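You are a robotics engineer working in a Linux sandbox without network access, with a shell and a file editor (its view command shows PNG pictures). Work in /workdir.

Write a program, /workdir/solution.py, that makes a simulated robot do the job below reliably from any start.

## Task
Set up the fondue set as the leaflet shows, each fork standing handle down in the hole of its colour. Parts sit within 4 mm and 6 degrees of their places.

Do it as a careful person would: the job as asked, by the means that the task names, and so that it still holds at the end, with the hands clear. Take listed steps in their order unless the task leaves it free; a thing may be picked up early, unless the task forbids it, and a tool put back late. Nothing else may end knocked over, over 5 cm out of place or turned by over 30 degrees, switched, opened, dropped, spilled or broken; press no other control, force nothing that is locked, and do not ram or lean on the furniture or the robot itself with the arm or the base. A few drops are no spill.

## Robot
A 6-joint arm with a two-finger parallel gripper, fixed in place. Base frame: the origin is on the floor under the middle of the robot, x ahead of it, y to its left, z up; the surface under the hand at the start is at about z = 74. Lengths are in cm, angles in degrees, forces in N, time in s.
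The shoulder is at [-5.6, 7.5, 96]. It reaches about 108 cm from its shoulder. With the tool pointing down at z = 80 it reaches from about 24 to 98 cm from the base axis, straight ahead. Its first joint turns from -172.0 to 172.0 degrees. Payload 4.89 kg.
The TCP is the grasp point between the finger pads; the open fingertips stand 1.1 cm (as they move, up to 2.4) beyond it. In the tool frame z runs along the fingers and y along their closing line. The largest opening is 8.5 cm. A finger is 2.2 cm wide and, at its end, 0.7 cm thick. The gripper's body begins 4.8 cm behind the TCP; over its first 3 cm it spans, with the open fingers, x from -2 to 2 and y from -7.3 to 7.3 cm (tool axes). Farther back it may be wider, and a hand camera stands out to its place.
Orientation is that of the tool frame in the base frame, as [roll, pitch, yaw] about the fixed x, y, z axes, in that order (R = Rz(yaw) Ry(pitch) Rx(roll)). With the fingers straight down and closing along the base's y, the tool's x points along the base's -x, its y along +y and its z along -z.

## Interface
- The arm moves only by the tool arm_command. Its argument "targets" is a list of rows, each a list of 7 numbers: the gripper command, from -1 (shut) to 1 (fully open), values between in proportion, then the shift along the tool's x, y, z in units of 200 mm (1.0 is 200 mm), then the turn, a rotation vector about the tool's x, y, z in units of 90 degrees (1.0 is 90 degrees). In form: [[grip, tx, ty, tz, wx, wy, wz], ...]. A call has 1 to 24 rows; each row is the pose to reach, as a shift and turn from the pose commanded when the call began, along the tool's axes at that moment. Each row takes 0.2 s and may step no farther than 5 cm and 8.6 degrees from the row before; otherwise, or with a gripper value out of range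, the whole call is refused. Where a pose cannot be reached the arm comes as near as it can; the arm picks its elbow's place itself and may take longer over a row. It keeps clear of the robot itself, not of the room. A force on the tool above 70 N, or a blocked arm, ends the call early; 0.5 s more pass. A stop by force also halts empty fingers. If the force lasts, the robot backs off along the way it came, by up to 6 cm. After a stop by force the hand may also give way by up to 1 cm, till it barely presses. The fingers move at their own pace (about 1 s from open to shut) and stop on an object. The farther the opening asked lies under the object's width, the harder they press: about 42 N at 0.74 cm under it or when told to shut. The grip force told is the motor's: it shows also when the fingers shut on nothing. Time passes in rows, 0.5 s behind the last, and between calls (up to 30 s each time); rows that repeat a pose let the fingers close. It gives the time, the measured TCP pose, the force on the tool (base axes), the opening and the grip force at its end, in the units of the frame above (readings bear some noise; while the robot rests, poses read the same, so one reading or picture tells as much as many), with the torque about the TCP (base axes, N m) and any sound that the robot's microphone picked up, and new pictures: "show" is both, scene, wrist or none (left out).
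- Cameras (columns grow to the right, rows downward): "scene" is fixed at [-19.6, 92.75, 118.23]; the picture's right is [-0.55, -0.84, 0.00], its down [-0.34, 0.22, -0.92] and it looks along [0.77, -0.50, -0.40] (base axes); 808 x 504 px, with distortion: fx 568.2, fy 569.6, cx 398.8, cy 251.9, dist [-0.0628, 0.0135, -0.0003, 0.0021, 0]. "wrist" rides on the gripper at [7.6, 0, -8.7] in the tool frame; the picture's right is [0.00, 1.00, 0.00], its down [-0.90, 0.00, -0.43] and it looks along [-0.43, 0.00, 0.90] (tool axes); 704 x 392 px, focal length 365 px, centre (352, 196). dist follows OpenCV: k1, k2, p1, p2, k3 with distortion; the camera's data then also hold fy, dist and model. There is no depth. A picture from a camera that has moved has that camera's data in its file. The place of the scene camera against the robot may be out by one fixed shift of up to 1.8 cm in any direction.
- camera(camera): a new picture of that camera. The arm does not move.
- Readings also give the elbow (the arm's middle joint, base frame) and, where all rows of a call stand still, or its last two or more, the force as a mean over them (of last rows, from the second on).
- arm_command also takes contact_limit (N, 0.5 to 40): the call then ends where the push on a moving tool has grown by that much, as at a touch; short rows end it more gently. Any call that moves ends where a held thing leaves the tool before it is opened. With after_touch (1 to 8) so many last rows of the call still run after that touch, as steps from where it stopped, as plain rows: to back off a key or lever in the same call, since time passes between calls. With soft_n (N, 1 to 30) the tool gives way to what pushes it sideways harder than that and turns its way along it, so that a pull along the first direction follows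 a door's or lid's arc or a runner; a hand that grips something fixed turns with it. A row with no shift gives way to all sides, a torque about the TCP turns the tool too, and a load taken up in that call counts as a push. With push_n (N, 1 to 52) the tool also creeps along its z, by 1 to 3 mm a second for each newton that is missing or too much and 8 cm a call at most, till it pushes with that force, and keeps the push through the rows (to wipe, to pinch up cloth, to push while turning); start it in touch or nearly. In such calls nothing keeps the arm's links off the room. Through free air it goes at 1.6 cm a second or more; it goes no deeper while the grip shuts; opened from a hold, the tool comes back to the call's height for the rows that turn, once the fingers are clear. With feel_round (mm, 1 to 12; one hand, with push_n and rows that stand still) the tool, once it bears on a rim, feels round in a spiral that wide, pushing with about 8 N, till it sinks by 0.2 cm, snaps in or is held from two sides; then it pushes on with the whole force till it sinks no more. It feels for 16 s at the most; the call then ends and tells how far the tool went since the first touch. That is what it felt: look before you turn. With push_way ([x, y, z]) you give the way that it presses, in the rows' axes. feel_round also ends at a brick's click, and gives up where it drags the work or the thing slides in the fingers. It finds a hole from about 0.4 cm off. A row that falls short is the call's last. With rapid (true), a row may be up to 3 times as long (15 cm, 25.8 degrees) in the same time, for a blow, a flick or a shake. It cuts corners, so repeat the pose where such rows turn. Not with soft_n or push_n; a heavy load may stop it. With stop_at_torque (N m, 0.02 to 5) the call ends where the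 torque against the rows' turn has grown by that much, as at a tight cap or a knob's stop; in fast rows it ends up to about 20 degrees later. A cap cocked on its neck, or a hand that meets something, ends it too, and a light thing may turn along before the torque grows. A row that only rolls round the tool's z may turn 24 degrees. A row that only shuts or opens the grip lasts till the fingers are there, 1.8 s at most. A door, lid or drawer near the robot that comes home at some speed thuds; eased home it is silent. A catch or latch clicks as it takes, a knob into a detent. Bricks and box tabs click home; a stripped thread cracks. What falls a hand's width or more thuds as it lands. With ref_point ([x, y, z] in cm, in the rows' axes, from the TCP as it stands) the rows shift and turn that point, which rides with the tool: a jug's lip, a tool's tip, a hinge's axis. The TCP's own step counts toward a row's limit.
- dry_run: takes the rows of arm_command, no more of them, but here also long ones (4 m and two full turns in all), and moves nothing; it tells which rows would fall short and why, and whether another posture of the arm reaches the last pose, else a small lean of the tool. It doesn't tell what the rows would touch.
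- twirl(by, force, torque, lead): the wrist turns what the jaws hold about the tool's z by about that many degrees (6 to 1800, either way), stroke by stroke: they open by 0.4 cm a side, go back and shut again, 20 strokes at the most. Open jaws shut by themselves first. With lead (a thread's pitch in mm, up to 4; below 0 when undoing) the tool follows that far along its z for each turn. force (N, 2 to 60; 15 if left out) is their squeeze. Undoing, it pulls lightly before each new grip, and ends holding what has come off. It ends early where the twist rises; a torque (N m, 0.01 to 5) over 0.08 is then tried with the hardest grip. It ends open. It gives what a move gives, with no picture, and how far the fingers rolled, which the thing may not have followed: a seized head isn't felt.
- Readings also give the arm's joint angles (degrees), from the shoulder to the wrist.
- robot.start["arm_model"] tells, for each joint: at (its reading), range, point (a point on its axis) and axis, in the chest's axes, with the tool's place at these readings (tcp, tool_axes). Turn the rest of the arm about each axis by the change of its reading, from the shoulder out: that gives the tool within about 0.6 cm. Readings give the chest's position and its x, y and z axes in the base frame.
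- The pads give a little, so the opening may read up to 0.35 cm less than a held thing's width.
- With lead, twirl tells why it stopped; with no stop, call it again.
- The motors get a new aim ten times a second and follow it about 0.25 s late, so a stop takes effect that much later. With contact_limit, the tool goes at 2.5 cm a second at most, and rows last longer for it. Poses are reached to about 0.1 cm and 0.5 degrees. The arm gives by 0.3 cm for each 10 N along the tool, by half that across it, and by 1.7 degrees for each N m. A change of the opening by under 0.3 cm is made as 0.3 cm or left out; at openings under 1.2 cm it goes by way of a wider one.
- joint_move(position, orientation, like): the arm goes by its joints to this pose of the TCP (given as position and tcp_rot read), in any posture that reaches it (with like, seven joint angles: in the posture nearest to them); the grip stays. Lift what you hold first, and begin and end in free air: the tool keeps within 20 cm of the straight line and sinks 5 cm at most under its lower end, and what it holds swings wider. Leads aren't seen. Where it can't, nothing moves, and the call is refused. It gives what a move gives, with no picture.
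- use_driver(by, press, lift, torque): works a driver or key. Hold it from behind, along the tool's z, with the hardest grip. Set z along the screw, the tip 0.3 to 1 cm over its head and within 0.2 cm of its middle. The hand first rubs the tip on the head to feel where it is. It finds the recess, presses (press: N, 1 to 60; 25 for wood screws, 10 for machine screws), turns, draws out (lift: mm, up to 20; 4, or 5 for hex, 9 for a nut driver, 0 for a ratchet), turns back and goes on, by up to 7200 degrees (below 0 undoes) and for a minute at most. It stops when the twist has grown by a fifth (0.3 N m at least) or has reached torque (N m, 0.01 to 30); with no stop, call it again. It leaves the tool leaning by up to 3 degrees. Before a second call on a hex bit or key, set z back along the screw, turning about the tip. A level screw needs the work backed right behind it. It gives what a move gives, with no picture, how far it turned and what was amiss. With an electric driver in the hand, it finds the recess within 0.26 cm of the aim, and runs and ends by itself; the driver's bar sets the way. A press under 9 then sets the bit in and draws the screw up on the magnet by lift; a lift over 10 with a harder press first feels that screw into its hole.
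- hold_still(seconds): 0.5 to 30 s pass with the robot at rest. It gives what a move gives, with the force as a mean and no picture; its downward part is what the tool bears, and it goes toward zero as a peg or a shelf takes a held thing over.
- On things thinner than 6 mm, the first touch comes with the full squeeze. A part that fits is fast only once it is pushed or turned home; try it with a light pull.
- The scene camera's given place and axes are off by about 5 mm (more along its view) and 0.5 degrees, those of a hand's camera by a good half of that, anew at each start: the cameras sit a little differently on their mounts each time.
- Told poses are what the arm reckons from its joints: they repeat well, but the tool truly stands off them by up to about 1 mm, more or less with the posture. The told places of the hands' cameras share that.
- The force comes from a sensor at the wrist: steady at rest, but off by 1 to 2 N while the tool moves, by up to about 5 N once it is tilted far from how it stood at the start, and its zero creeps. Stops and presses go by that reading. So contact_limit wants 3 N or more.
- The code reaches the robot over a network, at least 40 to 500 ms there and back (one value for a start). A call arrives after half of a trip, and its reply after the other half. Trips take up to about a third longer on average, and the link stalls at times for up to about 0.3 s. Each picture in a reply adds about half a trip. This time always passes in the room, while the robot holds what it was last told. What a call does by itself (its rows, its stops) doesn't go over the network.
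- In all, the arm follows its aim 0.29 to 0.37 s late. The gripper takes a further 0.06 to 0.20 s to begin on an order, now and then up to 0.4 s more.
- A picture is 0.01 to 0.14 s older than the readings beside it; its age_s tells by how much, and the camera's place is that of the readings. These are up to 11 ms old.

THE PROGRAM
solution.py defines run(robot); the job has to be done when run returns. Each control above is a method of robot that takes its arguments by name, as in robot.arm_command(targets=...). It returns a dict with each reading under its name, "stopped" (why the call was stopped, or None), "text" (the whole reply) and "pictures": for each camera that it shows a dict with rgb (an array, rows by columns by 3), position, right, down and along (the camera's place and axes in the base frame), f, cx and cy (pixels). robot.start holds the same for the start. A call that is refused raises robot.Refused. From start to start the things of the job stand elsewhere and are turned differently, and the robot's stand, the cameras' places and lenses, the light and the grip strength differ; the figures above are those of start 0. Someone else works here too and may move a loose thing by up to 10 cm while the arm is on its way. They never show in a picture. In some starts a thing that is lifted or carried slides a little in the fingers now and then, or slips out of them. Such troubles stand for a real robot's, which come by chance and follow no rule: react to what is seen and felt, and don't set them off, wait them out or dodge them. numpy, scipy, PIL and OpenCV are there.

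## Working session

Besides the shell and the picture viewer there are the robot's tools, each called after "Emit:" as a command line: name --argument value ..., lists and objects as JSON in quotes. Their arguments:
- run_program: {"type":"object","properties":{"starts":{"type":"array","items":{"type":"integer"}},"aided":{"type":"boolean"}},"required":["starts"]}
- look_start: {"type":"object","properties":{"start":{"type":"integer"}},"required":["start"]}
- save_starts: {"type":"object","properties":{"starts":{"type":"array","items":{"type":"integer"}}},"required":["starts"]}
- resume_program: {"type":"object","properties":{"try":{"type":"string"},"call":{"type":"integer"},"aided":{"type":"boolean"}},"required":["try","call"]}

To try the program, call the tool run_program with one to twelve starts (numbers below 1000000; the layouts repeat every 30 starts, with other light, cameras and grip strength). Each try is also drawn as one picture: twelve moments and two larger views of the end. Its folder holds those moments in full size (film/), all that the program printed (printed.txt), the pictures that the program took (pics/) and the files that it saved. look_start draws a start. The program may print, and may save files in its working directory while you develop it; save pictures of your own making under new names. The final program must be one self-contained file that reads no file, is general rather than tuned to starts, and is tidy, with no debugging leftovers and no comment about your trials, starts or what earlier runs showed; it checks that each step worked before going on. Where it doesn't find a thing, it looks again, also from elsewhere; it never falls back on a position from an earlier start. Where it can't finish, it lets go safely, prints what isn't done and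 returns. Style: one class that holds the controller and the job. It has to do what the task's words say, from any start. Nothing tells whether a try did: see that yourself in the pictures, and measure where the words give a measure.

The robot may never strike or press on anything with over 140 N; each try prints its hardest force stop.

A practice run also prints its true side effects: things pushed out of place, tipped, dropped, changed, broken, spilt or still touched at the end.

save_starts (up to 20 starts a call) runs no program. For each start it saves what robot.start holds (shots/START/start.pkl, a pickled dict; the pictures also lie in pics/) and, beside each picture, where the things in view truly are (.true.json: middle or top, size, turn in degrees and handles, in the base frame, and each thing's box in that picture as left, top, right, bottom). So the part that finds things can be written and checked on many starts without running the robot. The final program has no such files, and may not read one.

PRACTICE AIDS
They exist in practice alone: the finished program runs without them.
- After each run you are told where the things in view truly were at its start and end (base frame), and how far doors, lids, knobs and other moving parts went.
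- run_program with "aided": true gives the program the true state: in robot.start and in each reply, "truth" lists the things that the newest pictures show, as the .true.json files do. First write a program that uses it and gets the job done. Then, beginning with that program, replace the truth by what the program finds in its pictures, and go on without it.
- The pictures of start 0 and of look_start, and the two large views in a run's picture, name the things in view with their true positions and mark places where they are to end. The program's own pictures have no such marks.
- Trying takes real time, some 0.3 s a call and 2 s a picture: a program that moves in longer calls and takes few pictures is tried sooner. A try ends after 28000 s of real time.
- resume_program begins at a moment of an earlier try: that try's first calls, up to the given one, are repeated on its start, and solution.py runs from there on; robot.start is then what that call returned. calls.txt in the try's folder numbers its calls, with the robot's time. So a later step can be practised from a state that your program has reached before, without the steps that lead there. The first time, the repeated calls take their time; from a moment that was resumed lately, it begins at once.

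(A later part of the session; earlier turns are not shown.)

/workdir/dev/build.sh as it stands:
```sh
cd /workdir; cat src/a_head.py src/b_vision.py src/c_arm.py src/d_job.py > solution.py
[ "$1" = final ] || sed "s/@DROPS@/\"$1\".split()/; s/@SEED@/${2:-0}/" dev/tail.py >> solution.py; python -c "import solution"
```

```bash
cd /workdir && cat src/c_arm.py; cat dev/tail.py; cat dev/slides.py
```

```text
# ---------------------------------------------------------------- the arm

DOWN = frame(turn=(0, 180, 0))
WIDEST = 8.5


def hand(position=(0, 0, 0), yaw=0, tilt=0, roll=0):
    """A tool pose: fingers down, the camera looking toward yaw; tilt swings the fingers that way."""
    pose = frame(position)
    pose[:3, :3] = Rotation.from_euler("ZYX", [yaw, -tilt, roll], degrees=True).as_matrix()
    return pose @ DOWN


def hand_angles(pose):
    """Yaw, tilt and roll of a tool pose; the yaw is counted so that the last joint needn't flip."""
    yaw, pitch, roll = Rotation.from_matrix((pose @ DOWN)[:3, :3]).as_euler("ZYX", degrees=True)
    arm = bearing(pose[:2, 3] - (6, 0)) - 11
    return np.array([arm + wrap(yaw - arm), -pitch, roll])


def raised(pose, height):
    return frame(height * UP) @ pose


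def backed(tool, distance):
    """The tool pose this far back along the fingers."""
    return tool @ frame(-distance * UP)


def line(start, goal, stride):
    """Tool poses in even steps from just after the start to the goal; a long way bends round the robot."""
    a, b = (np.r_[np.hypot(*pose[:2, 3]), bearing(pose[:2, 3]), pose[2, 3], hand_angles(pose)]
            for pose in (start, goal))
    length = np.linalg.norm((b - a)[:3] * (1, np.radians(max(a[0], b[0])), 1))
    count = int(max(length / stride, abs(b - a)[3:].sum() / 8)) + 1
    return [hand(radius * heading(angle) + z * UP, *angles)
            for radius, angle, z, *angles in np.linspace(a, b, count + 1)[1:]]


def strain(tool):
    """0 for a pose that the arm reaches with ease; grows beyond its reach and its wrist's limits."""
    wrist = tool[:3, 3] - 24.2 * tool[:3, 2] - (6, 0, 96)
    turn = bearing(wrist) - np.degrees(np.arcsin(min(1, 13.4 / np.hypot(*wrist[:2]))))
    bend = np.cross(heading(turn + 90), tool[:3, 2])
    wrist += 10 * unit(bend)
    reach = np.hypot(wrist @ heading(turn), wrist[2])
    twist = abs(bearing([bend @ tool[:3, 0], bend @ tool[:3, 1]]))
    return max(0, reach - 80, 17 - reach) + max(0, twist - 165) / 5 + 20 * max(0, 0.3 - np.linalg.norm(bend))


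def within_reach(tool):
    """The pose drawn toward the middle of the arm's range as far as the arm needs."""
    while strain(tool) > 0 and abs(excess := np.hypot(*tool[:2, 3]) - 50) > 1:
        tool = frame(-np.sign(excess) * heading(bearing(tool[:2, 3]))) @ tool
    return tool


def hand_body(opening):
    """Points that fill the fingers, the gripper's body and the camera, in tool axes."""
    def box(low, high):
        ticks = [np.linspace(a, b, int((b - a) / 1.5) + 2) for a, b in zip(low, high)]
        return np.stack(np.meshgrid(*ticks), -1).reshape(-1, 3)

    inner, tip = opening / 2, fingertip(opening)
    half = np.r_[box((-1.1, inner, tip - 1), (1.1, inner + 0.8, tip)),
                 box((-1.1, inner, tip - 4), (1.1, inner + 1.5, tip - 1)),
                 box((-1.5, inner, tip - 6), (1.5, inner + 3.3, tip - 4.2)),
                 box((-2, 0, -9), (2, 7.3, -4.8)), box((-3.5, 0, -20), (3.5, 4, -9)), box((2, 0, -9), (11, 3, -7))]
    return np.r_[half, half * (1, -1, 1)]


def distances(points, posts):
    """How far each point is beside and above each upright post (x, y, radius, top)."""
    posts = np.reshape(posts, (-1, 4))
    return np.linalg.norm(points[:, None, :2] - posts[:, :2], axis=2) - posts[:, 2], points[:, 2:] - posts[:, 3]


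# ---------------------------------------------------------------- the steps of the leaflet

LYING = frame(turn=(0, -90, 0))
PINCH = 1.55  # how far beyond the TCP a thin thing lies between the pads


def grips_from_above(height, width, yaws=range(0, 360, 15), radius=0, tilts=(0,), handicap=0):
    """Tool poses in a part's axes, with the fingertips at this height and closing along a radius."""
    return [(handicap + 8 * abs(tilt),
             backed(hand(radius * heading(yaw) + height * UP, yaw + 90, tilt), fingertip(width)))
            for yaw in yaws for tilt in tilts]


def grips_on_lying_rod(heights):
    """Slanted grips that let the hand stand a lying rod up, then grips that serve just to move it."""
    def grip(z, yaw, tilt):
        return frame(z * UP) @ inverse(LYING) @ backed(hand(yaw=yaw, tilt=tilt), PINCH)

    return ([(60 * rank + 5 * abs(skew), grip(z, skew, 25)) for rank, z in enumerate(heights) for skew in (0, -12, 12)]
            + [(400 + 10 * abs(z - 5), grip(z, yaw, tilt)) for z in (2, 3.5, 5, 6.5)
               for yaw, tilt in ((0, 0), (0, -20), (180, 0), (180, 20))])


def make_part(name, looks, rest, grips, jaws, seat, entry, radius, height, turns=range(0, 360, 15)):
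    """One part to be put in its place.

    looks are its shapes as it waits, when fallen, in the hand and when seated; rest is how it waits,
    over the tray's floor; grips are tool poses in its axes, each with a handicap; jaws are the openings
    before the grip, on the part, and asked for; seat is its place on the board, which it enters from
    the height entry; turns are the yaws that it may have there.
    """
    waiting, fallen, held, seated = looks
    hull = [radius * heading(np.arange(0, 360, 30)) + z * UP for z in np.linspace(0, height, int(height / 2) + 2)]
    return SimpleNamespace(
        name=name, waiting=waiting, fallen=fallen, held=shape(held.table), seated=seated, rest=rest, grips=grips,
        open=jaws[0], width=jaws[1], squeeze=jaws[2], seat=frame(seat), entry=entry, radius=radius, height=height,
        turns=turns, rod=radius < 1, body=np.concatenate(hull + [fallen.centre[fallen.side != 0]]),
        pose=None, homes=[], misses=[], astray=False, done=False)


def leaflet():
    """The steps in their order, each as a list of parts."""
    askew = (0, 25, -25, -50)
    cup = make_part("candle cup", [CUP] * 4, frame(), grips_from_above(0.8, 4.8, tilts=askew), (6.8, 4.8, 4.0),
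                    (0, 0, -RECESS_DEPTH), RECESS_DEPTH, 2.4, 1.6)
    light = make_part("tea light", [TEA_LIGHT] * 4, frame(), grips_from_above(1.0, 3.8, tilts=askew), (5.8, 3.8, 3.4),
                      (0, 0, 0.3), 0.7, 1.9, 1.7)
    legs = [make_part(f"leg {number}", [RACKED_LEG, FALLEN_LEG, HELD_LEG, SEATED_LEG], frame(),
                      grips_from_above(5.4, 1.2) + grips_on_lying_rod((5.8, 7.4, 4.8)), (3.2, 1.2, 0),
                      (*hole, -HOLE_DEPTH), HOLE_DEPTH, 0.6, 10)
            for number, hole in enumerate(LEG_HOLES, 1)]
    ring = make_part("ring", [RING] * 4, frame(0.9 * UP), grips_from_above(0.1, 2.5, (30, 150, 270), 5.675)
                     + grips_from_above(0.1, 2.5, range(0, 360, 60), 5.675, handicap=150),
                     (4.5, 2.5, 0), (0, 0, 6.6), 1.2, 6.9, 0.8, turns=(0, 120, 240))
    pot = make_part("pot", [POT] * 4, frame(), grips_from_above(3.9, 0.6, (0,), 5.4)
                    + grips_from_above(3.9, 0.6, (-80, -40, 40, 80), 5.4, handicap=250),
                    (3.0, 0.6, 0), (0, 0, 6.6), 0.9, 5.7, 6.4, turns=(0,))
    forks = [make_part(f"{colour} fork", [shape(FORK, stripe(colour, (4.0, 1.0, 2.5, 5.5, 7.2)))] * 3
                       + [shape(SEATED_FORK, stripe(colour, (3.5, 5.0, 6.5)))], raised(LYING, 1.6),
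                       grips_on_lying_rod((5.8, 4.8)), (2.8, 1.15, 0),
                       (*hole, -HOLE_DEPTH), HOLE_DEPTH, 0.6, 19.2, turns=range(-60, 65, 5))
             for colour, hole in FORK_HOLES.items()]
    return [[cup], [light], legs, [ring], [pot], forks]


def middle(part, pose):
    """The middle of a part's main body."""
    return apply(pose, min(part.height, 9) / 2 * UP)[0]


def rolled(pose, toward):
    """A rod's pose, turned about the rod so that its x points this way as nearly as it can."""
    side = unit(np.cross(pose[:3, 2], toward))
    pose = pose.copy()
    pose[:3, :2] = np.c_[np.cross(side, pose[:3, 2]), side]
    return pose


# ---- development wrapper
import pickle, sys, time, traceback, zlib
np.set_printoptions(precision=2, suppress=True, linewidth=220)
OUT = open('out.txt', 'w'); LOG = []; CUR = ['']; FF = [None]
DROPS = @DROPS@
def P(*a): print(*a, file=OUT, flush=True)
def stack():
    f = sys._getframe(); names = []
    while f:
        if f.f_code.co_name in Fondue.__dict__ and 'self' in f.f_locals: names.append(f.f_code.co_name)
        f = f.f_back
    return '>'.join(n for n in names[::-1][1:] if n not in ('accomplish', 'put', 'move'))
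class Spy:
    def __init__(s, r):
        s.r = r; s.start = r.start; s.Refused = r.Refused; s.n = 0; s.F = None; s.drop = None; s.dropped = set()
        s.rng = np.random.default_rng(zlib.crc32(np.array(r.start['pictures']['wrist']['position']).tobytes()) + @SEED@)
    def __getattr__(s, name):
        def call(**k):
            F = s.F; where = stack(); fake = False
            if s.drop is not None and F.held:
                rows = k['targets']
                if s.drop < len(rows):
                    rows = [list(r) for r in rows[:s.drop + 3]]
                    while len(rows) < s.drop + 3: rows.append(list(rows[-1]))
                    for r in rows[s.drop:]: r[0] = 2 * (F.held.width + 0.8) / 8.5 - 1
                    k['targets'] = rows[-24:]; fake = True; s.drop = None
                else: s.drop -= len(rows)
            d = getattr(s.r, name)(**k); s.n += 1
            if fake: d = dict(d, stopped='TEST DROP the held thing left the tool')
            e = {a: b for a, b in d.items() if a not in ('pictures', 'text')}
            e.update(n=s.n, where=where, mount=F.mount, board=F.board, hold=F.hold, held=F.held.name if F.held else None, cur=CUR[0],
                     poses={p.name: p.pose for p in F.parts}, pic={a: b for a, b in d.get('pictures', {}).get('wrist', {}).items() if a != 'rgb'})
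            LOG.append(e)
            if d['stopped'] or 'out of reach' in d['text']: P('  #%d STOP' % s.n, where, (d['stopped'] or 'REACH '+d['text'].split('out of reach')[1][40:140].replace('\n',' '))[:50 if d['stopped'] else 110], np.array(d['position']), 'F', d['force'], 'op', d['opening'])
            return d
        return call
def tru(F, part):
    nm = {'ring': 'pot ring', 'pot': 'fondue pot'}.get(part.name, 'stand leg' if 'leg' in part.name else part.name.replace(' fork', ' fondue fork'))
    return [t for t in F.reply.get('truth', []) if t['name'] == nm]
def cmp(F, part, pose):
    ts = tru(F, part)
    if not ts or pose is None: return ''
    c = apply(pose, (-2.4 if part.name == 'pot' else 0, 0, part.height / 2))[0]; t = min(ts, key=lambda t: np.linalg.norm(c - t['centre']))
    return 'err %s lean %.1f/%s yaw %.1f/%s' % (c - t['centre'], lean(pose), t['tilt'], bearing(pose[:2, 0]) if lean(pose) < 45 else bearing(-pose[:2, 2]), t['yaw'])
_search = search
def search(views, part, pose, spread, axes=None, **k):
    t = time.process_time(); r = _search(views, part, pose, spread, axes, **k); A = pose if axes is None else axes; D = inverse(A) @ r @ inverse(pose) @ A; F = FF[0]
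    p = [s for s in F.parts if s.name == CUR[0]]
    P('  #%d' % F.robot.n, stack(), 'BOARD' if part is BOARD else '', 'm', np.array([match(v, part, r) for v in views]), 'e %.2f %.0f' % edge_match(views[-1], part, r), 'd', D[:3, 3], Rotation.from_matrix(D[:3, :3]).as_rotvec(degrees=True).round(1), cmp(F, p[0], r) if p and part is not BOARD else '')
    return r
_detect = detect
def detect(view, part, rest, *a, **k):
    t = time.process_time(); r = _detect(view, part, rest, *a, **k); F = FF[0]
    P('  #%d' % F.robot.n, stack(), 'detect', ([s.name for s in F.parts if part is s.waiting or part is s.fallen] + ['other'])[0], ' '.join('%.2f%s' % (m, p[:2, 3].round(1)) for m, p in r[:4]), '%.1fs' % (time.process_time() - t)); return r
def hook(name, after=None, before=None):
    f = getattr(Fondue, name)
    def g(self, *a, **k):
        if before: before(self, *a)
        r = f(self, *a, **k)
        if after: after(self, r, *a)
        return r
    setattr(Fondue, name, g)
def b_put(F, part): CUR[0] = part.name; P('==', part.name, 't', F.reply['time'], '#', F.robot.n)
hook('put', before=b_put)
hook('calibrate', after=lambda F, r: P('CAL', F.board[:3, 3], bearing(F.board[:2, 0]), F.mount[:3, 3], [(np.array(t['centre']) - 3 * heading(t['yaw']), t['yaw']) for t in F.reply.get('truth', []) if 'board' in t['name']]))
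def b_rel(F, *a):
    if F.held: pose = F.tool @ F.hold; P('  #%d release' % F.robot.n, 'in board', (inverse(F.board) @ pose)[:3, 3] - F.held.seat[:3, 3], 'lean %.1f' % lean(pose), 'tool', hand_angles(F.tool), 'turn %.0f' % wrap(hand_angles(F.tool)[0] - bearing(F.board[:2, 0])), 'F', F.reply['force'])
hook('release', before=b_rel)
_hunt = Fondue.hunt
def hunt(F, part, point):
    t = time.process_time(); r = sorted(_hunt(F, part, point), key=lambda e: -e[0])
    P('HUNT #%d' % F.robot.n, point, '%.2f' % r[0][0] if r else 'NONE', np.array([match(v, r[0][1], r[0][2]) for v in r[0][3]]) if r else '', cmp(F, part, r[0][2]) if r else '', 'lean %.0f to %.0f' % (lean(r[0][2]), bearing(r[0][2][:2, 2])) if r else '', '%.0fs' % (time.process_time() - t))
    return r
Fondue.hunt = hunt
def a_grip(F, r, part): P('  #%d grip' % F.robot.n, 'hand', hand_angles(part.pose @ r).round(), 'in part', r[:3, 3].round(1), 'rel %.0f' % lean(r @ DOWN))
hook('grip_for', after=a_grip)
def a_fb(F, r):
    p = [s for s in F.parts if s.name == CUR[0]]
    if p and not F.held: P('  LIES', [(apply(inverse(F.board), t['centre'])[0].round(1), t['tilt']) for t in tru(F, p[0]) if t['tilt'] > 3 or 'leg' not in t['name']])
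hook('find_board', after=a_fb)
def b_move(F, *goals):
    s = F.robot
    if F.held and stack().endswith('approach>carry') and any(d in F.held.name for d in DROPS) and F.held.name not in s.dropped:
        s.dropped.add(F.held.name); s.drop = int(s.rng.integers(len(goals))); P('DROP planned at', s.drop, 'of', len(goals))
hook('move', before=b_move)
def init(s, *a): P('SETBACK', CUR[0], '#%d' % FF[0].robot.n, stack(), *a); Exception.__init__(s, *a)
Setback.__init__ = init
if DROPS:
    _acc = Fondue.accomplish
    Fondue.accomplish = lambda F, st: _acc(F, st) or 'cup' in st[0].name or 'tea' in st[0].name or 'pot' in st[0].name
if 'alarm' in DROPS:
    _seated = Fondue.is_seated; ALARMS = {}
    def is_seated(F, part):
        ALARMS[part.name] = ALARMS.get(part.name, 0) + 1
        return ALARMS[part.name] > 2 and _seated(F, part)
    Fondue.is_seated = is_seated
if 'miss' in DROPS:
    MISSES = {}
    def a_app(F, r, part, *a):
        k = MISSES[part.name] = MISSES.get(part.name, 0) + 1
        if k <= 2:
            off = (0.6, 0.35)[k - 1] * heading(F.robot.rng.uniform(0, 360)); tool = F.aim(r, 0)
            F.hold = inverse(tool) @ frame(off) @ tool @ F.hold; P('  SPOILT', k, off)
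    hook('approach', after=a_app)
    hook('is_down', after=lambda F, r, part, seat: P('  #%d is_down' % F.robot.n, r, '%.2f' % ((F.tool @ F.hold)[2, 3] - (F.board @ seat)[2, 3]), F.reply['force'], F.reply['stopped'], 't', F.reply['time'], cmp(F, part, F.tool @ F.hold)))
def run(robot):
    spy = Spy(robot); F = Fondue(spy); spy.F = F; FF[0] = F
    try: F.work()
    except BaseException: P(traceback.format_exc()); raise
    finally:
        P('END t', F.reply['time'], 'calls', spy.n, 'cpu', time.process_time()); pickle.dump(LOG, open('log.pkl', 'wb'))
exec(open('/workdir/dev/lib.py').read())
import os
P={p.name:p for p in sum(leaflet(),[])}
for r in sorted(glob.glob('runs/01[1-8]*')+glob.glob('runs/02[0-3]*')):
    r=os.path.basename(r); L=load(r); last=None
    for n,d in L.items():
        if not d['held'] or 'truth' not in d or 'file' not in d or not d['where'].endswith('carry'): continue
        p=P[d['held']]; H=tool(d); pose=H@d['hold']; c=apply(pose,(-2.4 if p.name=='pot' else 0,0,p.height/2))[0]
        ts=[t for t in d['truth'] if t['name']==tname(p.name)]
        if not ts: continue
        t=min(ts,key=lambda t:np.linalg.norm(c-t['centre'])); e=(np.array(t['centre'])-c)@H[:3,:3]
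        if np.linalg.norm(e)>0.3 or abs(t['tilt']-lean(pose))>2.5: print(r,n,p.name,'true-est in tool',e,'tilt',t['tilt'],'est %.1f'%lean(pose),'hand',hand_angles(H).round())
```

View /workdir/start0/pics/000_scene.png

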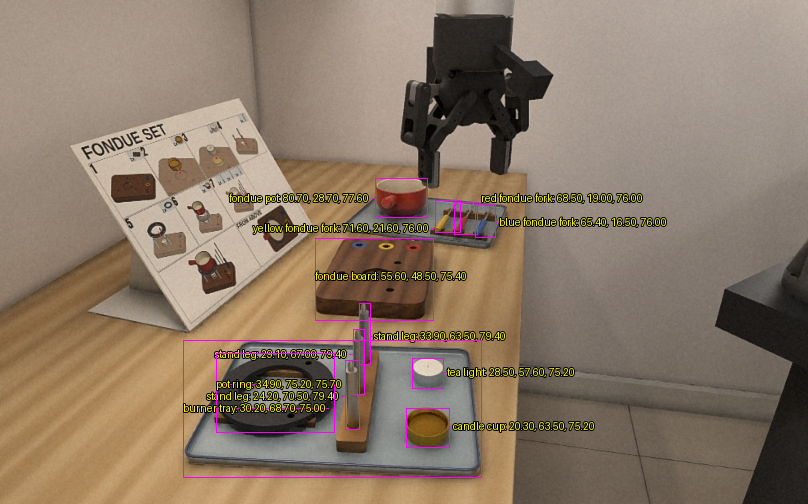

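```bash
cd /workdir && grep -n "leg 1" -A22 runs/018_start26/out.txt 2>/dev/null | head -60 || ls runs/018_start26; ls runs/018_start26; cat dev/lib.py
```

```text
12:  #9 prepare>survey>spot detect leg 1 0.94[22.9 60. ] 0.67[27.5 56. ] 0.65[18.4 63.9] 0.36[24.5 60. ] 0.4s
13:  #9 prepare>survey>spot detect leg 1 0.94[22.9 60. ] 0.67[27.5 56. ] 0.65[18.4 63.9] 0.36[24.5 60. ] 0.4s
14:  #9 prepare>survey>spot detect leg 1 0.94[22.9 60. ] 0.67[27.5 56. ] 0.65[18.4 63.9] 0.36[24.5 60. ] 0.5s
15-  #9 prepare>survey>spot detect ring 0.74[29.5 67.5] 0.2s
16-  #9 prepare>survey>spot detect pot 0.31[60.8 61.3] 0.22[50.  73.5] 0.22[61.9 61.1] 0.18[64.7 65.6] 0.4s
17-  #9 prepare>survey>spot detect blue fork  0.0s
18-  #9 prepare>survey>spot detect yellow fork  0.0s
19-  #9 prepare>survey>spot detect red fork 0.18[57.6 72.6] 0.15[56.7 73.7] 0.15[55.3 72.7] 0.14[63.7 65.5] 0.3s
20-  #10 prepare>survey>spot detect tea light 0.41[69.5 55.6] 0.41[69.3 54.2] 0.33[83.4 21.9] 0.30[67.4 32.5] 0.4s
21-  #10 prepare>survey>spot detect pot 0.89[74.1 20.7] 0.48[74.2 22.1] 0.45[75.4 21.3] 0.43[73.8 19.4] 0.5s
22-  #10 prepare>survey>spot detect blue fork 0.20[62.4  4.2] 0.19[57. 10.] 0.17[63.4  5.7] 0.14[55.8 11.5] 0.2s
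23-  #10 prepare>survey>spot detect yellow fork 0.70[57.5 18.2] 0.49[64.1 13.8] 0.43[62.4 14.9] 0.34[56.3 19. ] 0.3s
24-  #10 prepare>survey>spot detect red fork 0.65[61.9 10.5] 0.56[55.2 14.8] 0.36[63.6 27.8] 0.34[64.5 29.1] 0.3s
25-  #11 prepare>survey>spot detect tea light 0.84[21.5 50.7] 0.41[71.3 53.9] 0.41[59.5 73.6] 0.38[69.9 53.4] 0.3s
26-  #11 prepare>survey>spot detect blue fork 0.13[55.5 10.1] 0.1s
27-  #12 prepare>survey>spot detect blue fork  0.0s
28-  #13 prepare>survey>spot detect blue fork 0.74[53.  11.5] 0.49[59.7  7.1] 0.41[57.8  8.4] 0.18[54.2 12.4] 0.3s
29-== candle cup t 57.9 # 13
30-  #14 pick>sight>spot detect candle cup 0.88[14.  57.3] 0.15[13.4 58.4] 0.1s
31-  #14 grip hand [75.  0. -0.] in part [-0. -0.  3.] rel 0
32-  #15 pick  m [0.86 0.9 ] e 0.95 51 d [-0.06  0.01  0.13] [ 0.1 -0.  -0. ] err [-0.06 -0.03  0.02] lean 0.1/0 yaw -0.0/-41.0
33-  #21 STOP insert>approach>carry stopped in row 5: the held thing left the tool; th [13.96 57.24 82.78] F [-0.9, 0.0, -0.8] op 4.04
34-SETBACK candle cup #21 insert>approach>carry it slipped out of the fingers
35-== candle cup t 86.8 # 23
36-  #24 find_board>track_board BOARD m [0.97] e 0.97 151 d [-0.    0.02 -0.  ] [ 0.  0. -0.] 
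--
71:== leg 1 t 224.3 # 65
72:  #66 pick>sight>spot detect leg 1 0.81[22.9 60. ] 0.77[18.4 64. ] 0.68[27.5 56. ] 0.24[18.8 62.1] 0.3s
73-  #66 grip hand [90. -0.  0.] in part [-0.  -0.   7.9] rel 0
74-  #67 pick  m [0.7  0.82] e 0.82 33 d [ 0.02  0.01 -0.02] [-0.  0.  0.] err [-0.12 -0.06  0.01] lean 0.0/0 yaw 0.0/-41.0
75-  #73 insert>approach>gauge  m [0.28] e 0.28 10 d [-0.03  0.03 -0.01] [ 0.   0.4 -0. ] err [-0.08  0.02  2.04] lean 0.5/0 yaw -58.7/-104.0
76-  #73 insert>approach>gauge  m [0.58] e 0.58 22 d [-0.13  0.   -2.03] [ 0.1  2.5 -0. ] err [-0.2  -0.08  0.03] lean 2.6/0 yaw -58.7/-104.0
77-  #73 insert>approach>track_board BOARD m [0.9] e 0.90 130 d [0.02 0.   0.02] [ 0. -0.  0.] 
78-  #79 STOP insert stopped in row 9: the force on the tool changed by [39.36 44.64 86.67] F [-0.9, -0.1, 0.1] op 1.2
79-  #81 insert>approach>gauge  m [0.54] e 0.54 21 d [ 0.05 -0.   -0.  ] [ 0.  -2.4  0. ] err [-0.    0.04  0.04] lean 2.4/2 yaw -44.2/-89.0
80-  #81 insert>approach>gauge  m [0.54] e 0.54 21 d [ 0.04 -0.   -0.  ] [ 0.1 -2.5  0. ] err [-0.    0.04  0.04] lean 2.4/2 yaw -44.2/-89.0
81-  #81 insert>approach>track_board BOARD m [0.96] e 0.96 145 d [-0.02 -0.   -0.03] [ 0. -0. -0.] 
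82-  #87 STOP insert stopped in row 24: the force on the tool changed b [39.25 44.64 84.49] F [-0.2, 0.4, 0.2] op 1.2
83-  #87 release in board [0.02 0.04 0.04] lean 0.5 tool [45.8  0.9 -0.3] turn 90 F [-0.2, 0.4, 0.2]
84-  #90 is_seated>track_board BOARD m [0.86] e 0.86 118 d [ 0.01 -0.    0.05] [ 0. -0.  0.] 
85-  #91 is_seated>track_board BOARD m [0.32] e 0.59 53 d [ 0.   -0.   -0.05] [-0.  0.  0.] 
86-  #91 is_seated  m [0.75 0.82] e 0.82 34 d [-0.   -0.02  0.05] [ 0.  0. -0.] err [-0.01  0.03  0.02] lean 0.0/0 yaw -44.1/-89.0
87-== leg 2 t 290.5 # 91
88:  #92 pick>sight>spot detect leg 1 0.77[23. 60.] 0.68[18.5 64. ] 0.23[24.3 56.6] 0.20[24.2 60.6] 0.3s
89-  #92 grip hand [90. -0. -0.] in part [-0.  -0.   7.9] rel 0
90-  #93 pick  m [0.76 0.78] e 0.78 31 d [ 0.   -0.   -0.06] [-0.  0.  0.] err [-0.01  0.01 -0.06] lean 0.0/0 yaw 0.0/-41.0
91-  #101 insert>approach>gauge  m [0.64] e 0.64 23 d [0.02 0.01 0.03] [ 0.2 -0.2  0. ] err [-0.09  0.05 -0.05] lean 0.5/0 yaw -44.1/-85.0
92-  #101 insert>approach>gauge  m [0.63] e 0.63 22 d [-0.05  0.    0.11] [ 0.2 -0.5  0. ] err [-0.13  0.01  0.03] lean 0.7/0 yaw -44.1/-85.0
93-  #101 insert>approach>track_board BOARD m [0.82] e 0.82 96 d [ 0. -0. -0.] [-0.  -0.  -0.1] 
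94-  #107 STOP insert stopped in row 24: the force on the tool changed b [48.98 47.42 82.43] F [-0.5, -0.1, 0.4] op 1.2
95-  #107 release in board [0.04 0.08 0.01] lean 0.5 tool [45.7  0.3 -0.5] turn 90 F [-0.5, -0.1, 0.4]
96-  #110 is_seated>track_board BOARD m [0.89] e 0.89 129 d [ 0.01 -0.01  0.05] [-0.  -0.   0.1] 
97-  #111 is_seated>track_board BOARD m [0.14] e 0.36 27 d [ 0.02  0.01 -0.04] [-0.   0.   0.1] 
98-  #111 is_seated  m [0.78 0.87] e 0.87 37 d [-0.   -0.03  0.02] [ 0.1  0.2 -0. ] err [-0.04 -0.04  0.  ] lean 0.1/0 yaw -44.0/-85.0
99-== leg 3 t 345.3 # 111
100:  #112 pick>sight>spot detect leg 1 0.71[18.5 64. ] 0.37[16.2 64.3] 0.26[23. 60.] 0.23[14.8 65. ] 0.4s
101-  #112 grip hand [75. -0. -0.] in part [-0.  -0.   7.9] rel 0
102-  #113 pick  m [0.71 0.56] e 0.56 23 d [-0.01 -0.01  0.03] [-0.1 -0.   0. ] err [-0.05 -0.05 -0.  ] lean 0.1/0 yaw -0.0/-41.0
103-  #123 insert>approach>gauge  m [0.63] e 0.63 23 d [ 0.01  0.01 -0.01] [ 0.2 -0.5 -0. ] err [-0.04  0.08  0.01] lean 0.4/0 yaw -14.0/-55.0
104-  #123 insert>approach>gauge  m [0.63] e 0.63 23 d [ 0.    0.01 -0.01] [ 0.2 -0.5 -0. ] err [-0.04  0.08  0.01] lean 0.4/0 yaw -14.0/-55.0
calls.txt
film
film.png
log.pkl
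out.txt
pics
printed.txt
solution.py
import pickle,glob,time,sys
exec(''.join(open('/workdir/src/'+f).read() for f in ('a_head.py','b_vision.py','c_arm.py')))
np.set_printoptions(precision=2,suppress=True,linewidth=200)
def load(run):
    L=pickle.load(open(f'/workdir/runs/{run}/log.pkl','rb'))
    for e in L: e['run']=run
    for e,f in zip([e for e in L if e['pic']],sorted(glob.glob(f'/workdir/runs/{run}/pics/*_wrist.png'),key=lambda f:int(f.split('/')[-1].split('_')[0]))[1:]): e['file']=f
    return {e['n']:e for e in L}
def tool(d):
    H=frame(d['position']); H[:3,:3]=Rotation.from_euler('xyz',d['tcp_rot'],degrees=True).as_matrix(); return H
def rgb(d): return cv2.imread(d['file'])[...,::-1].copy()
def mk(d):
    H=tool(d); return make_view(dict(d['pic'],rgb=rgb(d)),H@d['mount'],H,d['opening'])
def draw(d,v,items,sc=1,crop=None):
    a=cv2.resize(rgb(d)[...,::-1],None,fx=sc,fy=sc,interpolation=cv2.INTER_CUBIC).copy()
    for part,pose,col in items:
        px,n,f=trace(v,part,pose)
        for p,ok in zip(px[f],sample(v.free,px[f])):
            cv2.circle(a,tuple(np.clip((p+.5)*sc-.5,-1e4,1e4).round().astype(int).tolist()),1,col if ok>.5 else (255,0,255),-1)
    if crop is not None:
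        c=(np.array(crop[:2])*sc).astype(int); h=int(crop[2]*sc); a=cv2.copyMakeBorder(a,2*h,2*h,2*h,2*h,0)[c[1]+h:c[1]+3*h,c[0]+h:c[0]+3*h].copy()
    cv2.putText(a,str(d['n']),(5,16),0,0.55,(0,255,255),2)
    return a
def sheet(ims,cols,f='/tmp/a.png'):
    ims=list(ims)
    while len(ims)%cols: ims.append(ims[0]*0)
    cv2.imwrite(f,np.vstack([np.hstack(ims[i:i+cols]) for i in range(0,len(ims),cols)]))
def tname(n): return {'ring': 'pot ring', 'pot': 'fondue pot'}.get(n, 'stand leg' if 'leg' in n else n.replace(' fork', ' fondue fork'))
def truth(d,name,near=None):
    name=tname(name); ts=[t for t in d['truth'] if t['name']==name]
    if not ts: return None
    t=min(ts,key=lambda t:np.linalg.norm(np.array(t['centre'][:2])-(d['position'][:2] if near is None else near[:2])))
    c=np.array(t['centre'],float); y=t['yaw']
    if 'board' in name: return frame(c-3.0*heading(y)+1.4*UP,(0,0,y))
    if 'fork' in name and t['tilt']>45: return frame(c+9.6*heading(y),(0,0,y))@frame(turn=(0,-90,0))
    if name=='fondue pot': c=c+2.4*heading(y)
    return frame(c-t['size'][2]/2*UP,(0,0,y))
```

```bash
cd /workdir && sh dev/build.sh final && tail -5 solution.py && wc -l solution.py && grep -n -i "truth\|open(\|pickle" solution.py
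```

```text
        print("Not done: " + ", ".join(left) if left else "The fondue set is set up.")


def run(robot):
    Fondue(robot).work()
1050 solution.py
```

Emit:
run_program --starts '[216,217,218,219,220,221]'

```text
start 216: the program ran to its end; ended at 562 s after 197 calls; force stops 0; side effects: none; picture: runs/025_start216/film.png
truly, at the start (base frame, cm): fondue board middle [62.6, 47.4, 75.4], turned -31.0 degrees; stand leg middle [33.9, 71.2, 79.4], turned -48.0 degrees; stand leg middle [37.9, 66.7, 79.4], turned -48.0 degrees; stand leg middle [41.9, 62.3, 79.4], turned -48.0 degrees; candle cup middle [28.6, 65.2, 75.2], turned -48.0 degrees; tea light middle [35.2, 57.7, 75.2], turned -48.0 degrees; pot ring middle [45.3, 73.4, 75.7], turned -48.0 degrees; fondue pot middle [85.3, 29.2, 77.6], turned -42.0 degrees; red fondue fork middle [74.8, 17.8, 76.0], turned 140.0 degrees; yellow fondue fork middle [77.5, 20.8, 76.0], turned 140.0 degrees; blue fondue fork middle [72.2, 14.8, 76.0], turned 140.0 degrees; burner tray middle [39.4, 68.1, 75.0], turned -48.0 degrees
truly, at the end (base frame, cm): fondue board middle [62.6, 47.4, 75.4], turned -31.0 degrees; stand leg middle [62.8, 43.8, 79.6], turned -34.0 degrees; stand leg middle [63.1, 53.9, 79.6], turned -79.0 degrees; stand leg middle [54.3, 49.1, 79.6], turned -93.0 degrees; candle cup middle [60.0, 48.9, 77.0], turned -49.0 degrees; tea light middle [60.1, 48.9, 77.9], turned -50.0 degrees; pot ring middle [60.2, 49.0, 83.8], turned -31.0 degrees; fondue pot middle [58.0, 50.1, 86.6], turned -31.0 degrees; red fondue fork middle [67.6, 38.5, 84.2], turned 144.0 degrees; yellow fondue fork middle [70.1, 42.8, 84.2], turned 133.0 degrees; blue fondue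 fork middle [72.8, 47.0, 84.2], turned 129.0 degrees; pot tray middle [80.6, 24.0, 75.1], turned -42.0 degrees; fondue set leaflet middle [84.4, 68.5, 87.3], turned -49.0 degrees
The fondue set is set up.

start 217: the program ran to its end; ended at 700 s after 224 calls; force stops 0; side effects: none; picture: runs/025_start217/film.png
truly, at the start (base frame, cm): fondue board middle [43.1, 47.1, 75.4], turned -35.0 degrees; stand leg middle [12.4, 74.1, 79.4], turned -55.0 degrees; stand leg middle [15.8, 69.2, 79.4], turned -55.0 degrees; stand leg middle [19.2, 64.2, 79.4], turned -55.0 degrees; candle cup middle [6.4, 68.7, 75.2], turned -55.0 degrees; tea light middle [12.1, 60.5, 75.2], turned -55.0 degrees; pot ring middle [24.0, 74.9, 75.7], turned -55.0 degrees; fondue pot middle [66.9, 27.8, 77.6], turned -35.0 degrees; red fondue fork middle [57.9, 15.2, 76.0], turned 147.0 degrees; yellow fondue fork middle [60.1, 18.5, 76.0], turned 147.0 degrees; blue fondue fork middle [55.6, 11.9, 76.0], turned 147.0 degrees; burner tray middle [17.4, 70.3, 75.0], turned -55.0 degrees
truly, at the end (base frame, cm): fondue board middle [43.0, 47.1, 75.4], turned -35.0 degrees; stand leg middle [43.0, 43.6, 79.6], turned -70.0 degrees; stand leg middle [43.9, 53.6, 79.6], turned -85.0 degrees; stand leg middle [34.8, 49.4, 79.6], turned -100.0 degrees; candle cup middle [40.6, 48.8, 77.0], turned -91.0 degrees; tea light middle [40.6, 48.8, 77.9], turned -78.0 degrees; pot ring middle [40.6, 48.8, 83.8], turned -36.0 degrees; fondue pot middle [38.7, 50.2, 86.6], turned -35.0 degrees; red fondue fork middle [47.4, 37.9, 84.2], turned 144.0 degrees; yellow fondue fork middle [50.2, 42.0, 84.2], turned 144.0 degrees; blue fondue fork middle [53.2, 46.1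, 84.2], turned 145.0 degrees; pot tray middle [62.9, 22.1, 75.1], turned -35.0 degrees; fondue set leaflet middle [62.0, 71.1, 87.3], turned -35.0 degrees
tea light: the fingers did not close on it
The fondue set is set up.

start 218: the program ran to its end; ended at 656 s after 216 calls; force stops 0; side effects: none; picture: runs/025_start218/film.png
truly, at the start (base frame, cm): fondue board middle [55.6, 47.0, 75.4], turned -16.0 degrees; stand leg middle [24.5, 72.3, 79.4], turned -39.0 degrees; stand leg middle [29.2, 68.6, 79.4], turned -39.0 degrees; stand leg middle [33.9, 64.8, 79.4], turned -39.0 degrees; candle cup middle [20.3, 65.5, 75.2], turned -39.0 degrees; tea light middle [28.1, 59.2, 75.2], turned -39.0 degrees; pot ring middle [35.5, 76.4, 75.7], turned -39.0 degrees; fondue pot middle [83.1, 28.8, 77.6], turned -48.0 degrees; red fondue fork middle [71.4, 18.6, 76.0], turned 134.0 degrees; yellow fondue fork middle [74.4, 21.3, 76.0], turned 134.0 degrees; blue fondue fork middle [68.4, 16.0, 76.0], turned 134.0 degrees
truly, at the end (base frame, cm): fondue board middle [55.6, 47.0, 75.4], turned -16.0 degrees; stand leg middle [56.8, 43.6, 79.6], turned -24.0 degrees; stand leg middle [54.3, 53.4, 79.6], turned -54.0 degrees; stand leg middle [47.1, 46.4, 79.6], turned -69.0 degrees; candle cup middle [52.8, 47.8, 77.0], turned -40.0 degrees; tea light middle [52.8, 47.8, 77.9], turned -25.0 degrees; pot ring middle [52.7, 47.9, 83.8], turned -16.0 degrees; fondue pot middle [50.5, 48.5, 86.6], turned -15.0 degrees; red fondue fork middle [62.7, 39.8, 84.2], turned 154.0 degrees; yellow fondue fork middle [64.1, 44.6, 84.2], turned 149.0 degrees; blue fondue fork middle [65.5, 49.4, 84.2], turned 139.0 degrees; pot tray middle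 [77.8, 24.2, 75.1], turned -48.0 degrees; fondue set leaflet middle [77.5, 72.9, 87.3], turned -49.0 degrees
The fondue set is set up.

start 219: the program ran to its end; ended at 588 s after 213 calls; force stops 0; side effects: none; picture: runs/025_start219/film.png
truly, at the start (base frame, cm): fondue board middle [52.1, 45.6, 75.4], turned -68.0 degrees; stand leg middle [21.2, 68.4, 79.4], turned -34.0 degrees; stand leg middle [26.2, 65.0, 79.4], turned -34.0 degrees; stand leg middle [31.2, 61.7, 79.4], turned -34.0 degrees; candle cup middle [17.6, 61.2, 75.2], turned -34.0 degrees; tea light middle [25.9, 55.6, 75.2], turned -34.0 degrees; pot ring middle [31.8, 73.3, 75.7], turned -34.0 degrees; fondue pot middle [75.9, 26.3, 77.6], turned -37.0 degrees; red fondue fork middle [66.3, 14.1, 76.0], turned 145.0 degrees; yellow fondue fork middle [68.7, 17.3, 76.0], turned 145.0 degrees; blue fondue fork middle [63.9, 10.9, 76.0], turned 145.0 degrees; pot tray middle [71.6, 20.7, 75.1], turned -37.0 degrees
truly, at the end (base frame, cm): fondue board middle [52.1, 45.6, 75.4], turned -68.0 degrees; stand leg middle [50.2, 42.6, 79.6], turned -64.0 degrees; stand leg middle [56.4, 50.5, 79.6], turned -109.0 degrees; stand leg middle [46.4, 52.0, 79.6], turned -124.0 degrees; candle cup middle [50.9, 48.4, 77.0], turned -87.0 degrees; tea light middle [51.1, 48.3, 77.9], turned -73.0 degrees; pot ring middle [51.1, 48.5, 83.8], turned -68.0 degrees; fondue pot middle [50.2, 50.6, 86.6], turned -68.0 degrees; red fondue fork middle [50.8, 35.5, 84.2], turned 112.0 degrees; yellow fondue fork middle [55.5, 37.4, 84.2], turned 112.0 degrees; blue fondue fork middle [60.1, 39.3, 84.2], turned 112.0 degrees; pot tray middle [71.6, 20.7, 75.1], turned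 -37.0 degrees
The fondue set is set up.

start 220: the program ran to its end; ended at 777 s after 250 calls; force stops 0; side effects: none; picture: runs/025_start220/film.png
truly, at the start (base frame, cm): fondue board middle [43.7, 44.1, 75.4], turned -39.0 degrees; stand leg middle [15.1, 68.6, 79.4], turned -44.0 degrees; stand leg middle [19.4, 64.5, 79.4], turned -44.0 degrees; stand leg middle [23.8, 60.3, 79.4], turned -44.0 degrees; candle cup middle [10.3, 62.1, 75.2], turned -44.0 degrees; tea light middle [17.5, 55.2, 75.2], turned -44.0 degrees; pot ring middle [26.4, 71.7, 75.7], turned -44.0 degrees; fondue pot middle [70.1, 25.6, 77.6], turned -50.0 degrees; red fondue fork middle [58.1, 15.8, 76.0], turned 132.0 degrees; yellow fondue fork middle [61.1, 18.4, 76.0], turned 132.0 degrees; blue fondue fork middle [55.0, 13.2, 76.0], turned 132.0 degrees; burner tray middle [20.8, 65.9, 75.0], turned -44.0 degrees
truly, at the end (base frame, cm): fondue board middle [43.7, 44.1, 75.4], turned -39.0 degrees; stand leg middle [43.5, 40.5, 79.6], turned -59.0 degrees; stand leg middle [45.0, 50.4, 79.6], turned -88.0 degrees; stand leg middle [35.6, 46.9, 79.6], turned -104.0 degrees; candle cup middle [41.4, 45.9, 77.0], turned -68.0 degrees; tea light middle [41.4, 45.9, 77.9], turned -137.0 degrees; pot ring middle [41.4, 45.9, 83.8], turned -39.0 degrees; fondue pot middle [39.5, 47.4, 86.6], turned -39.0 degrees; red fondue fork middle [47.5, 34.6, 84.2], turned 141.0 degrees; yellow fondue fork middle [50.6, 38.6, 84.2], turned 141.0 degrees; blue fondue fork middle [53.8, 42.4, 84.2], turned 141.0 degrees; pot tray middle [64.7, 21.1, 75.1], turned -50.0 degrees; fondue set leaflet middle [68.0, 66.7, 87.3], turned -61.0 degrees
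tea light: it slipped out of the fingers
tea light: it slipped out of the fingers
The fondue set is set up.

start 221: the program ran to its end; ended at 657 s after 206 calls; force stops 0; side effects: none; picture: runs/025_start221/film.png
truly, at the start (base frame, cm): fondue board middle [57.5, 52.2, 75.4], turned -55.0 degrees; stand leg middle [27.5, 75.9, 79.4], turned -46.0 degrees; stand leg middle [31.7, 71.6, 79.4], turned -46.0 degrees; stand leg middle [35.9, 67.3, 79.4], turned -46.0 degrees; candle cup middle [22.5, 69.6, 75.2], turned -46.0 degrees; tea light middle [29.4, 62.4, 75.2], turned -46.0 degrees; pot ring middle [38.9, 78.6, 75.7], turned -46.0 degrees; fondue pot middle [82.0, 34.8, 77.6], turned -30.0 degrees; red fondue fork middle [74.0, 21.5, 76.0], turned 152.0 degrees; yellow fondue fork middle [76.0, 25.0, 76.0], turned 152.0 degrees; blue fondue fork middle [72.0, 18.0, 76.0], turned 152.0 degrees; burner tray middle [33.2, 73.0, 75.0], turned -46.0 degrees
truly, at the end (base frame, cm): fondue board middle [57.5, 52.2, 75.4], turned -55.0 degrees; stand leg middle [56.3, 48.8, 79.6], turned -61.0 degrees; stand leg middle [60.6, 57.9, 79.6], turned -91.0 degrees; stand leg middle [50.5, 57.1, 79.6], turned -106.0 degrees; candle cup middle [55.7, 54.6, 77.0], turned -86.0 degrees; tea light middle [55.7, 54.5, 77.9], turned -71.0 degrees; pot ring middle [55.8, 54.5, 83.8], turned -55.0 degrees; fondue pot middle [54.3, 56.6, 86.6], turned -52.0 degrees; red fondue fork middle [58.6, 42.1, 84.2], turned 125.0 degrees; yellow fondue fork middle [62.7, 45.0, 84.2], turned 125.0 degrees; blue fondue fork middle [66.7, 47.8, 84.2], turned 125.0 degrees; pot tray middle [78.4, 28.7, 75.1], turned -30.0 degrees; fondue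 set leaflet middle [79.2, 72.8, 87.3], turned -41.0 degrees
The fondue set is set up.
```

```bash
cd /workdir && ls dev pics shots | head -80; ls runs | head -30; ls runs/025_start216 runs/025_start216/film
```

```text
dev:
base.py
brief.sh
build.sh
cal.pkl
colours.py
dims.py
dims2.py
dims3.py
ed.py
fitboard.py
fitparts.py
fix.pkl
ik.py
legs.pkl
legset.py
lib.py
ml.py
mont.py
pics.py
pp.py
proto.py
proto2.py
show.sh
slides.py
t1.py
t2.py
t3.py
t4.py
tail.py
tg.py
th.py
tl.py
tlegs.py
v0.py

pics:

shots:
0
1
10
11
12
13
14
15
16
17
18
19
2
20
21
22
23
24
25
26
27
28
29
3
4
5
6
7
8
9
003_start0
004_start23
005_start1
005_start10
005_start20
006_start10
007_start0
007_start1
007_start3
007_start4
008_start11
008_start12
008_start13
008_start14
008_start15
008_start16
008_start17
008_start5
008_start7
008_start9
009_start12
010_start13
010_start16
010_start5
010_start9
011_start16
011_start6
011_start8
012_start6
012_start8
runs/025_start216:
calls.txt
film
film.png
pics
printed.txt
solution.py

runs/025_start216/film:
00_0s.png
01_28s.png
02_59s.png
03_84s.png
04_113s.png
05_146s.png
06_190s.png
07_240s.png
08_302s.png
09_382s.png
10_477s.png
11_562s.png
```

View /workdir/runs/025_start218/film.png

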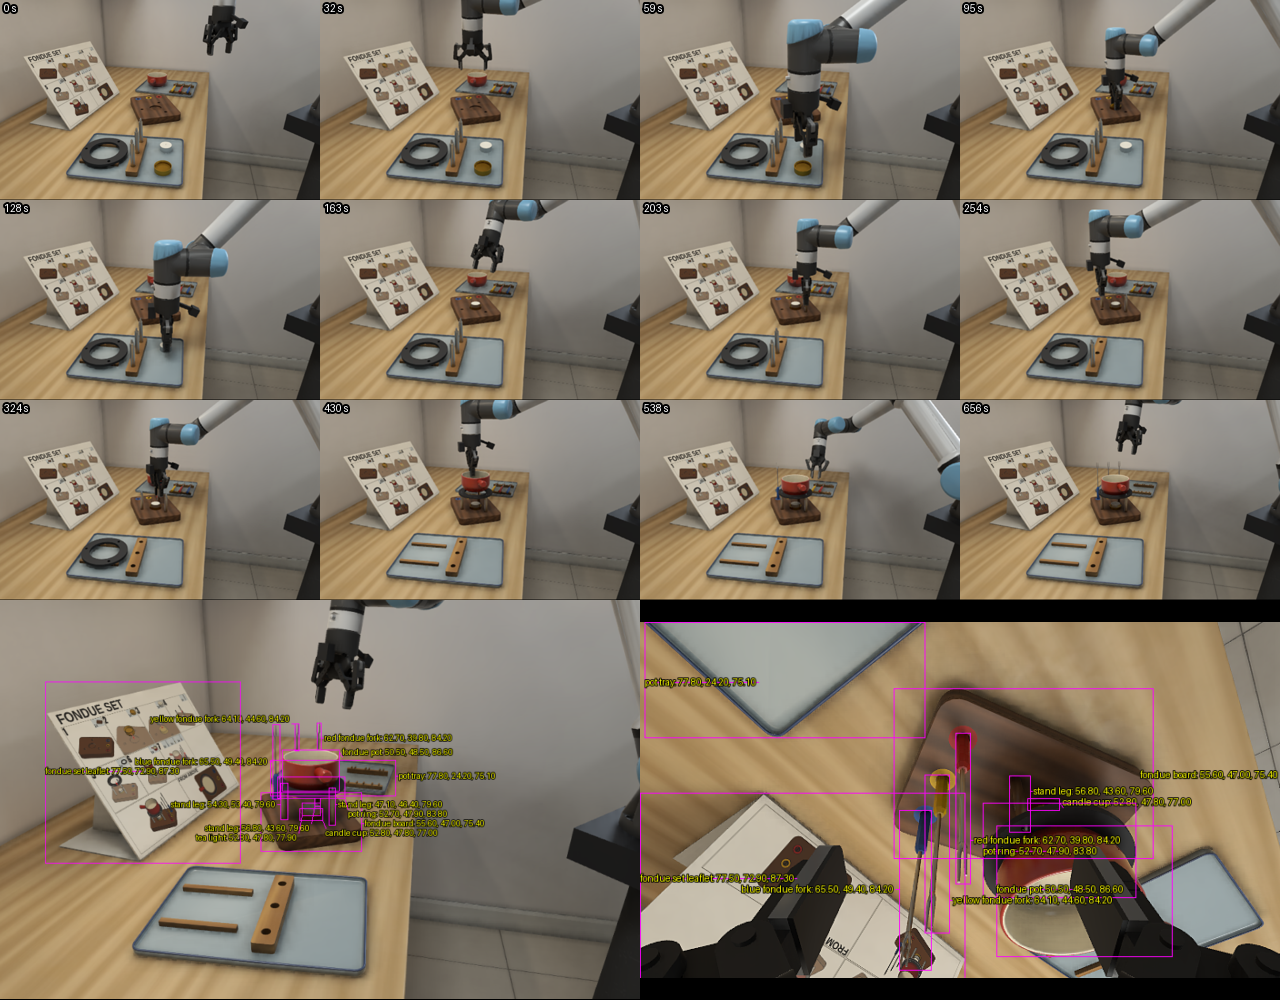

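```bash
cd /workdir && ls runs/003_start0/pics runs/004_start23/pics | head -80; ls /tmp/*.png | head -50
```

```text
runs/003_start0/pics:
000_scene.json
000_scene.png
000_wrist.json
000_wrist.png
001_scene.json
001_scene.png
001_wrist.json
001_wrist.png
002_scene.json
002_scene.png
002_wrist.json
002_wrist.png
004_wrist.json
004_wrist.png
007_wrist.json
007_wrist.png
008_wrist.json
008_wrist.png
009_wrist.json
009_wrist.png
012_wrist.json
012_wrist.png
014_wrist.json
014_wrist.png
015_wrist.json
015_wrist.png
016_wrist.json
016_wrist.png

runs/004_start23/pics:
000_scene.json
000_scene.png
000_wrist.json
000_wrist.png
002_wrist.json
002_wrist.png
004_wrist.json
004_wrist.png
005_wrist.json
005_wrist.png
006_wrist.json
006_wrist.png
008_wrist.json
008_wrist.png
009_wrist.json
009_wrist.png
013_wrist.json
013_wrist.png
016_wrist.json
016_wrist.png
019_wrist.json
019_wrist.png
023_wrist.json
023_wrist.png
026_wrist.json
026_wrist.png
030_wrist.json
030_wrist.png
031_wrist.json
031_wrist.png
033_wrist.json
033_wrist.png
035_wrist.json
035_wrist.png
037_wrist.json
037_wrist.png
038_wrist.json
038_wrist.png
043_wrist.json
043_wrist.png
046_wrist.json
046_wrist.png
051_wrist.json
051_wrist.png
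052_wrist.json
052_wrist.png
054_scene.json
054_scene.png
054_wrist.json
/tmp/a.png
/tmp/leaf.png
/tmp/m.png
/tmp/m2.png
/tmp/sc0.png
/tmp/sc1.png
/tmp/sc2.png
/tmp/sc3.png
/tmp/sc4.png
/tmp/z.png
```

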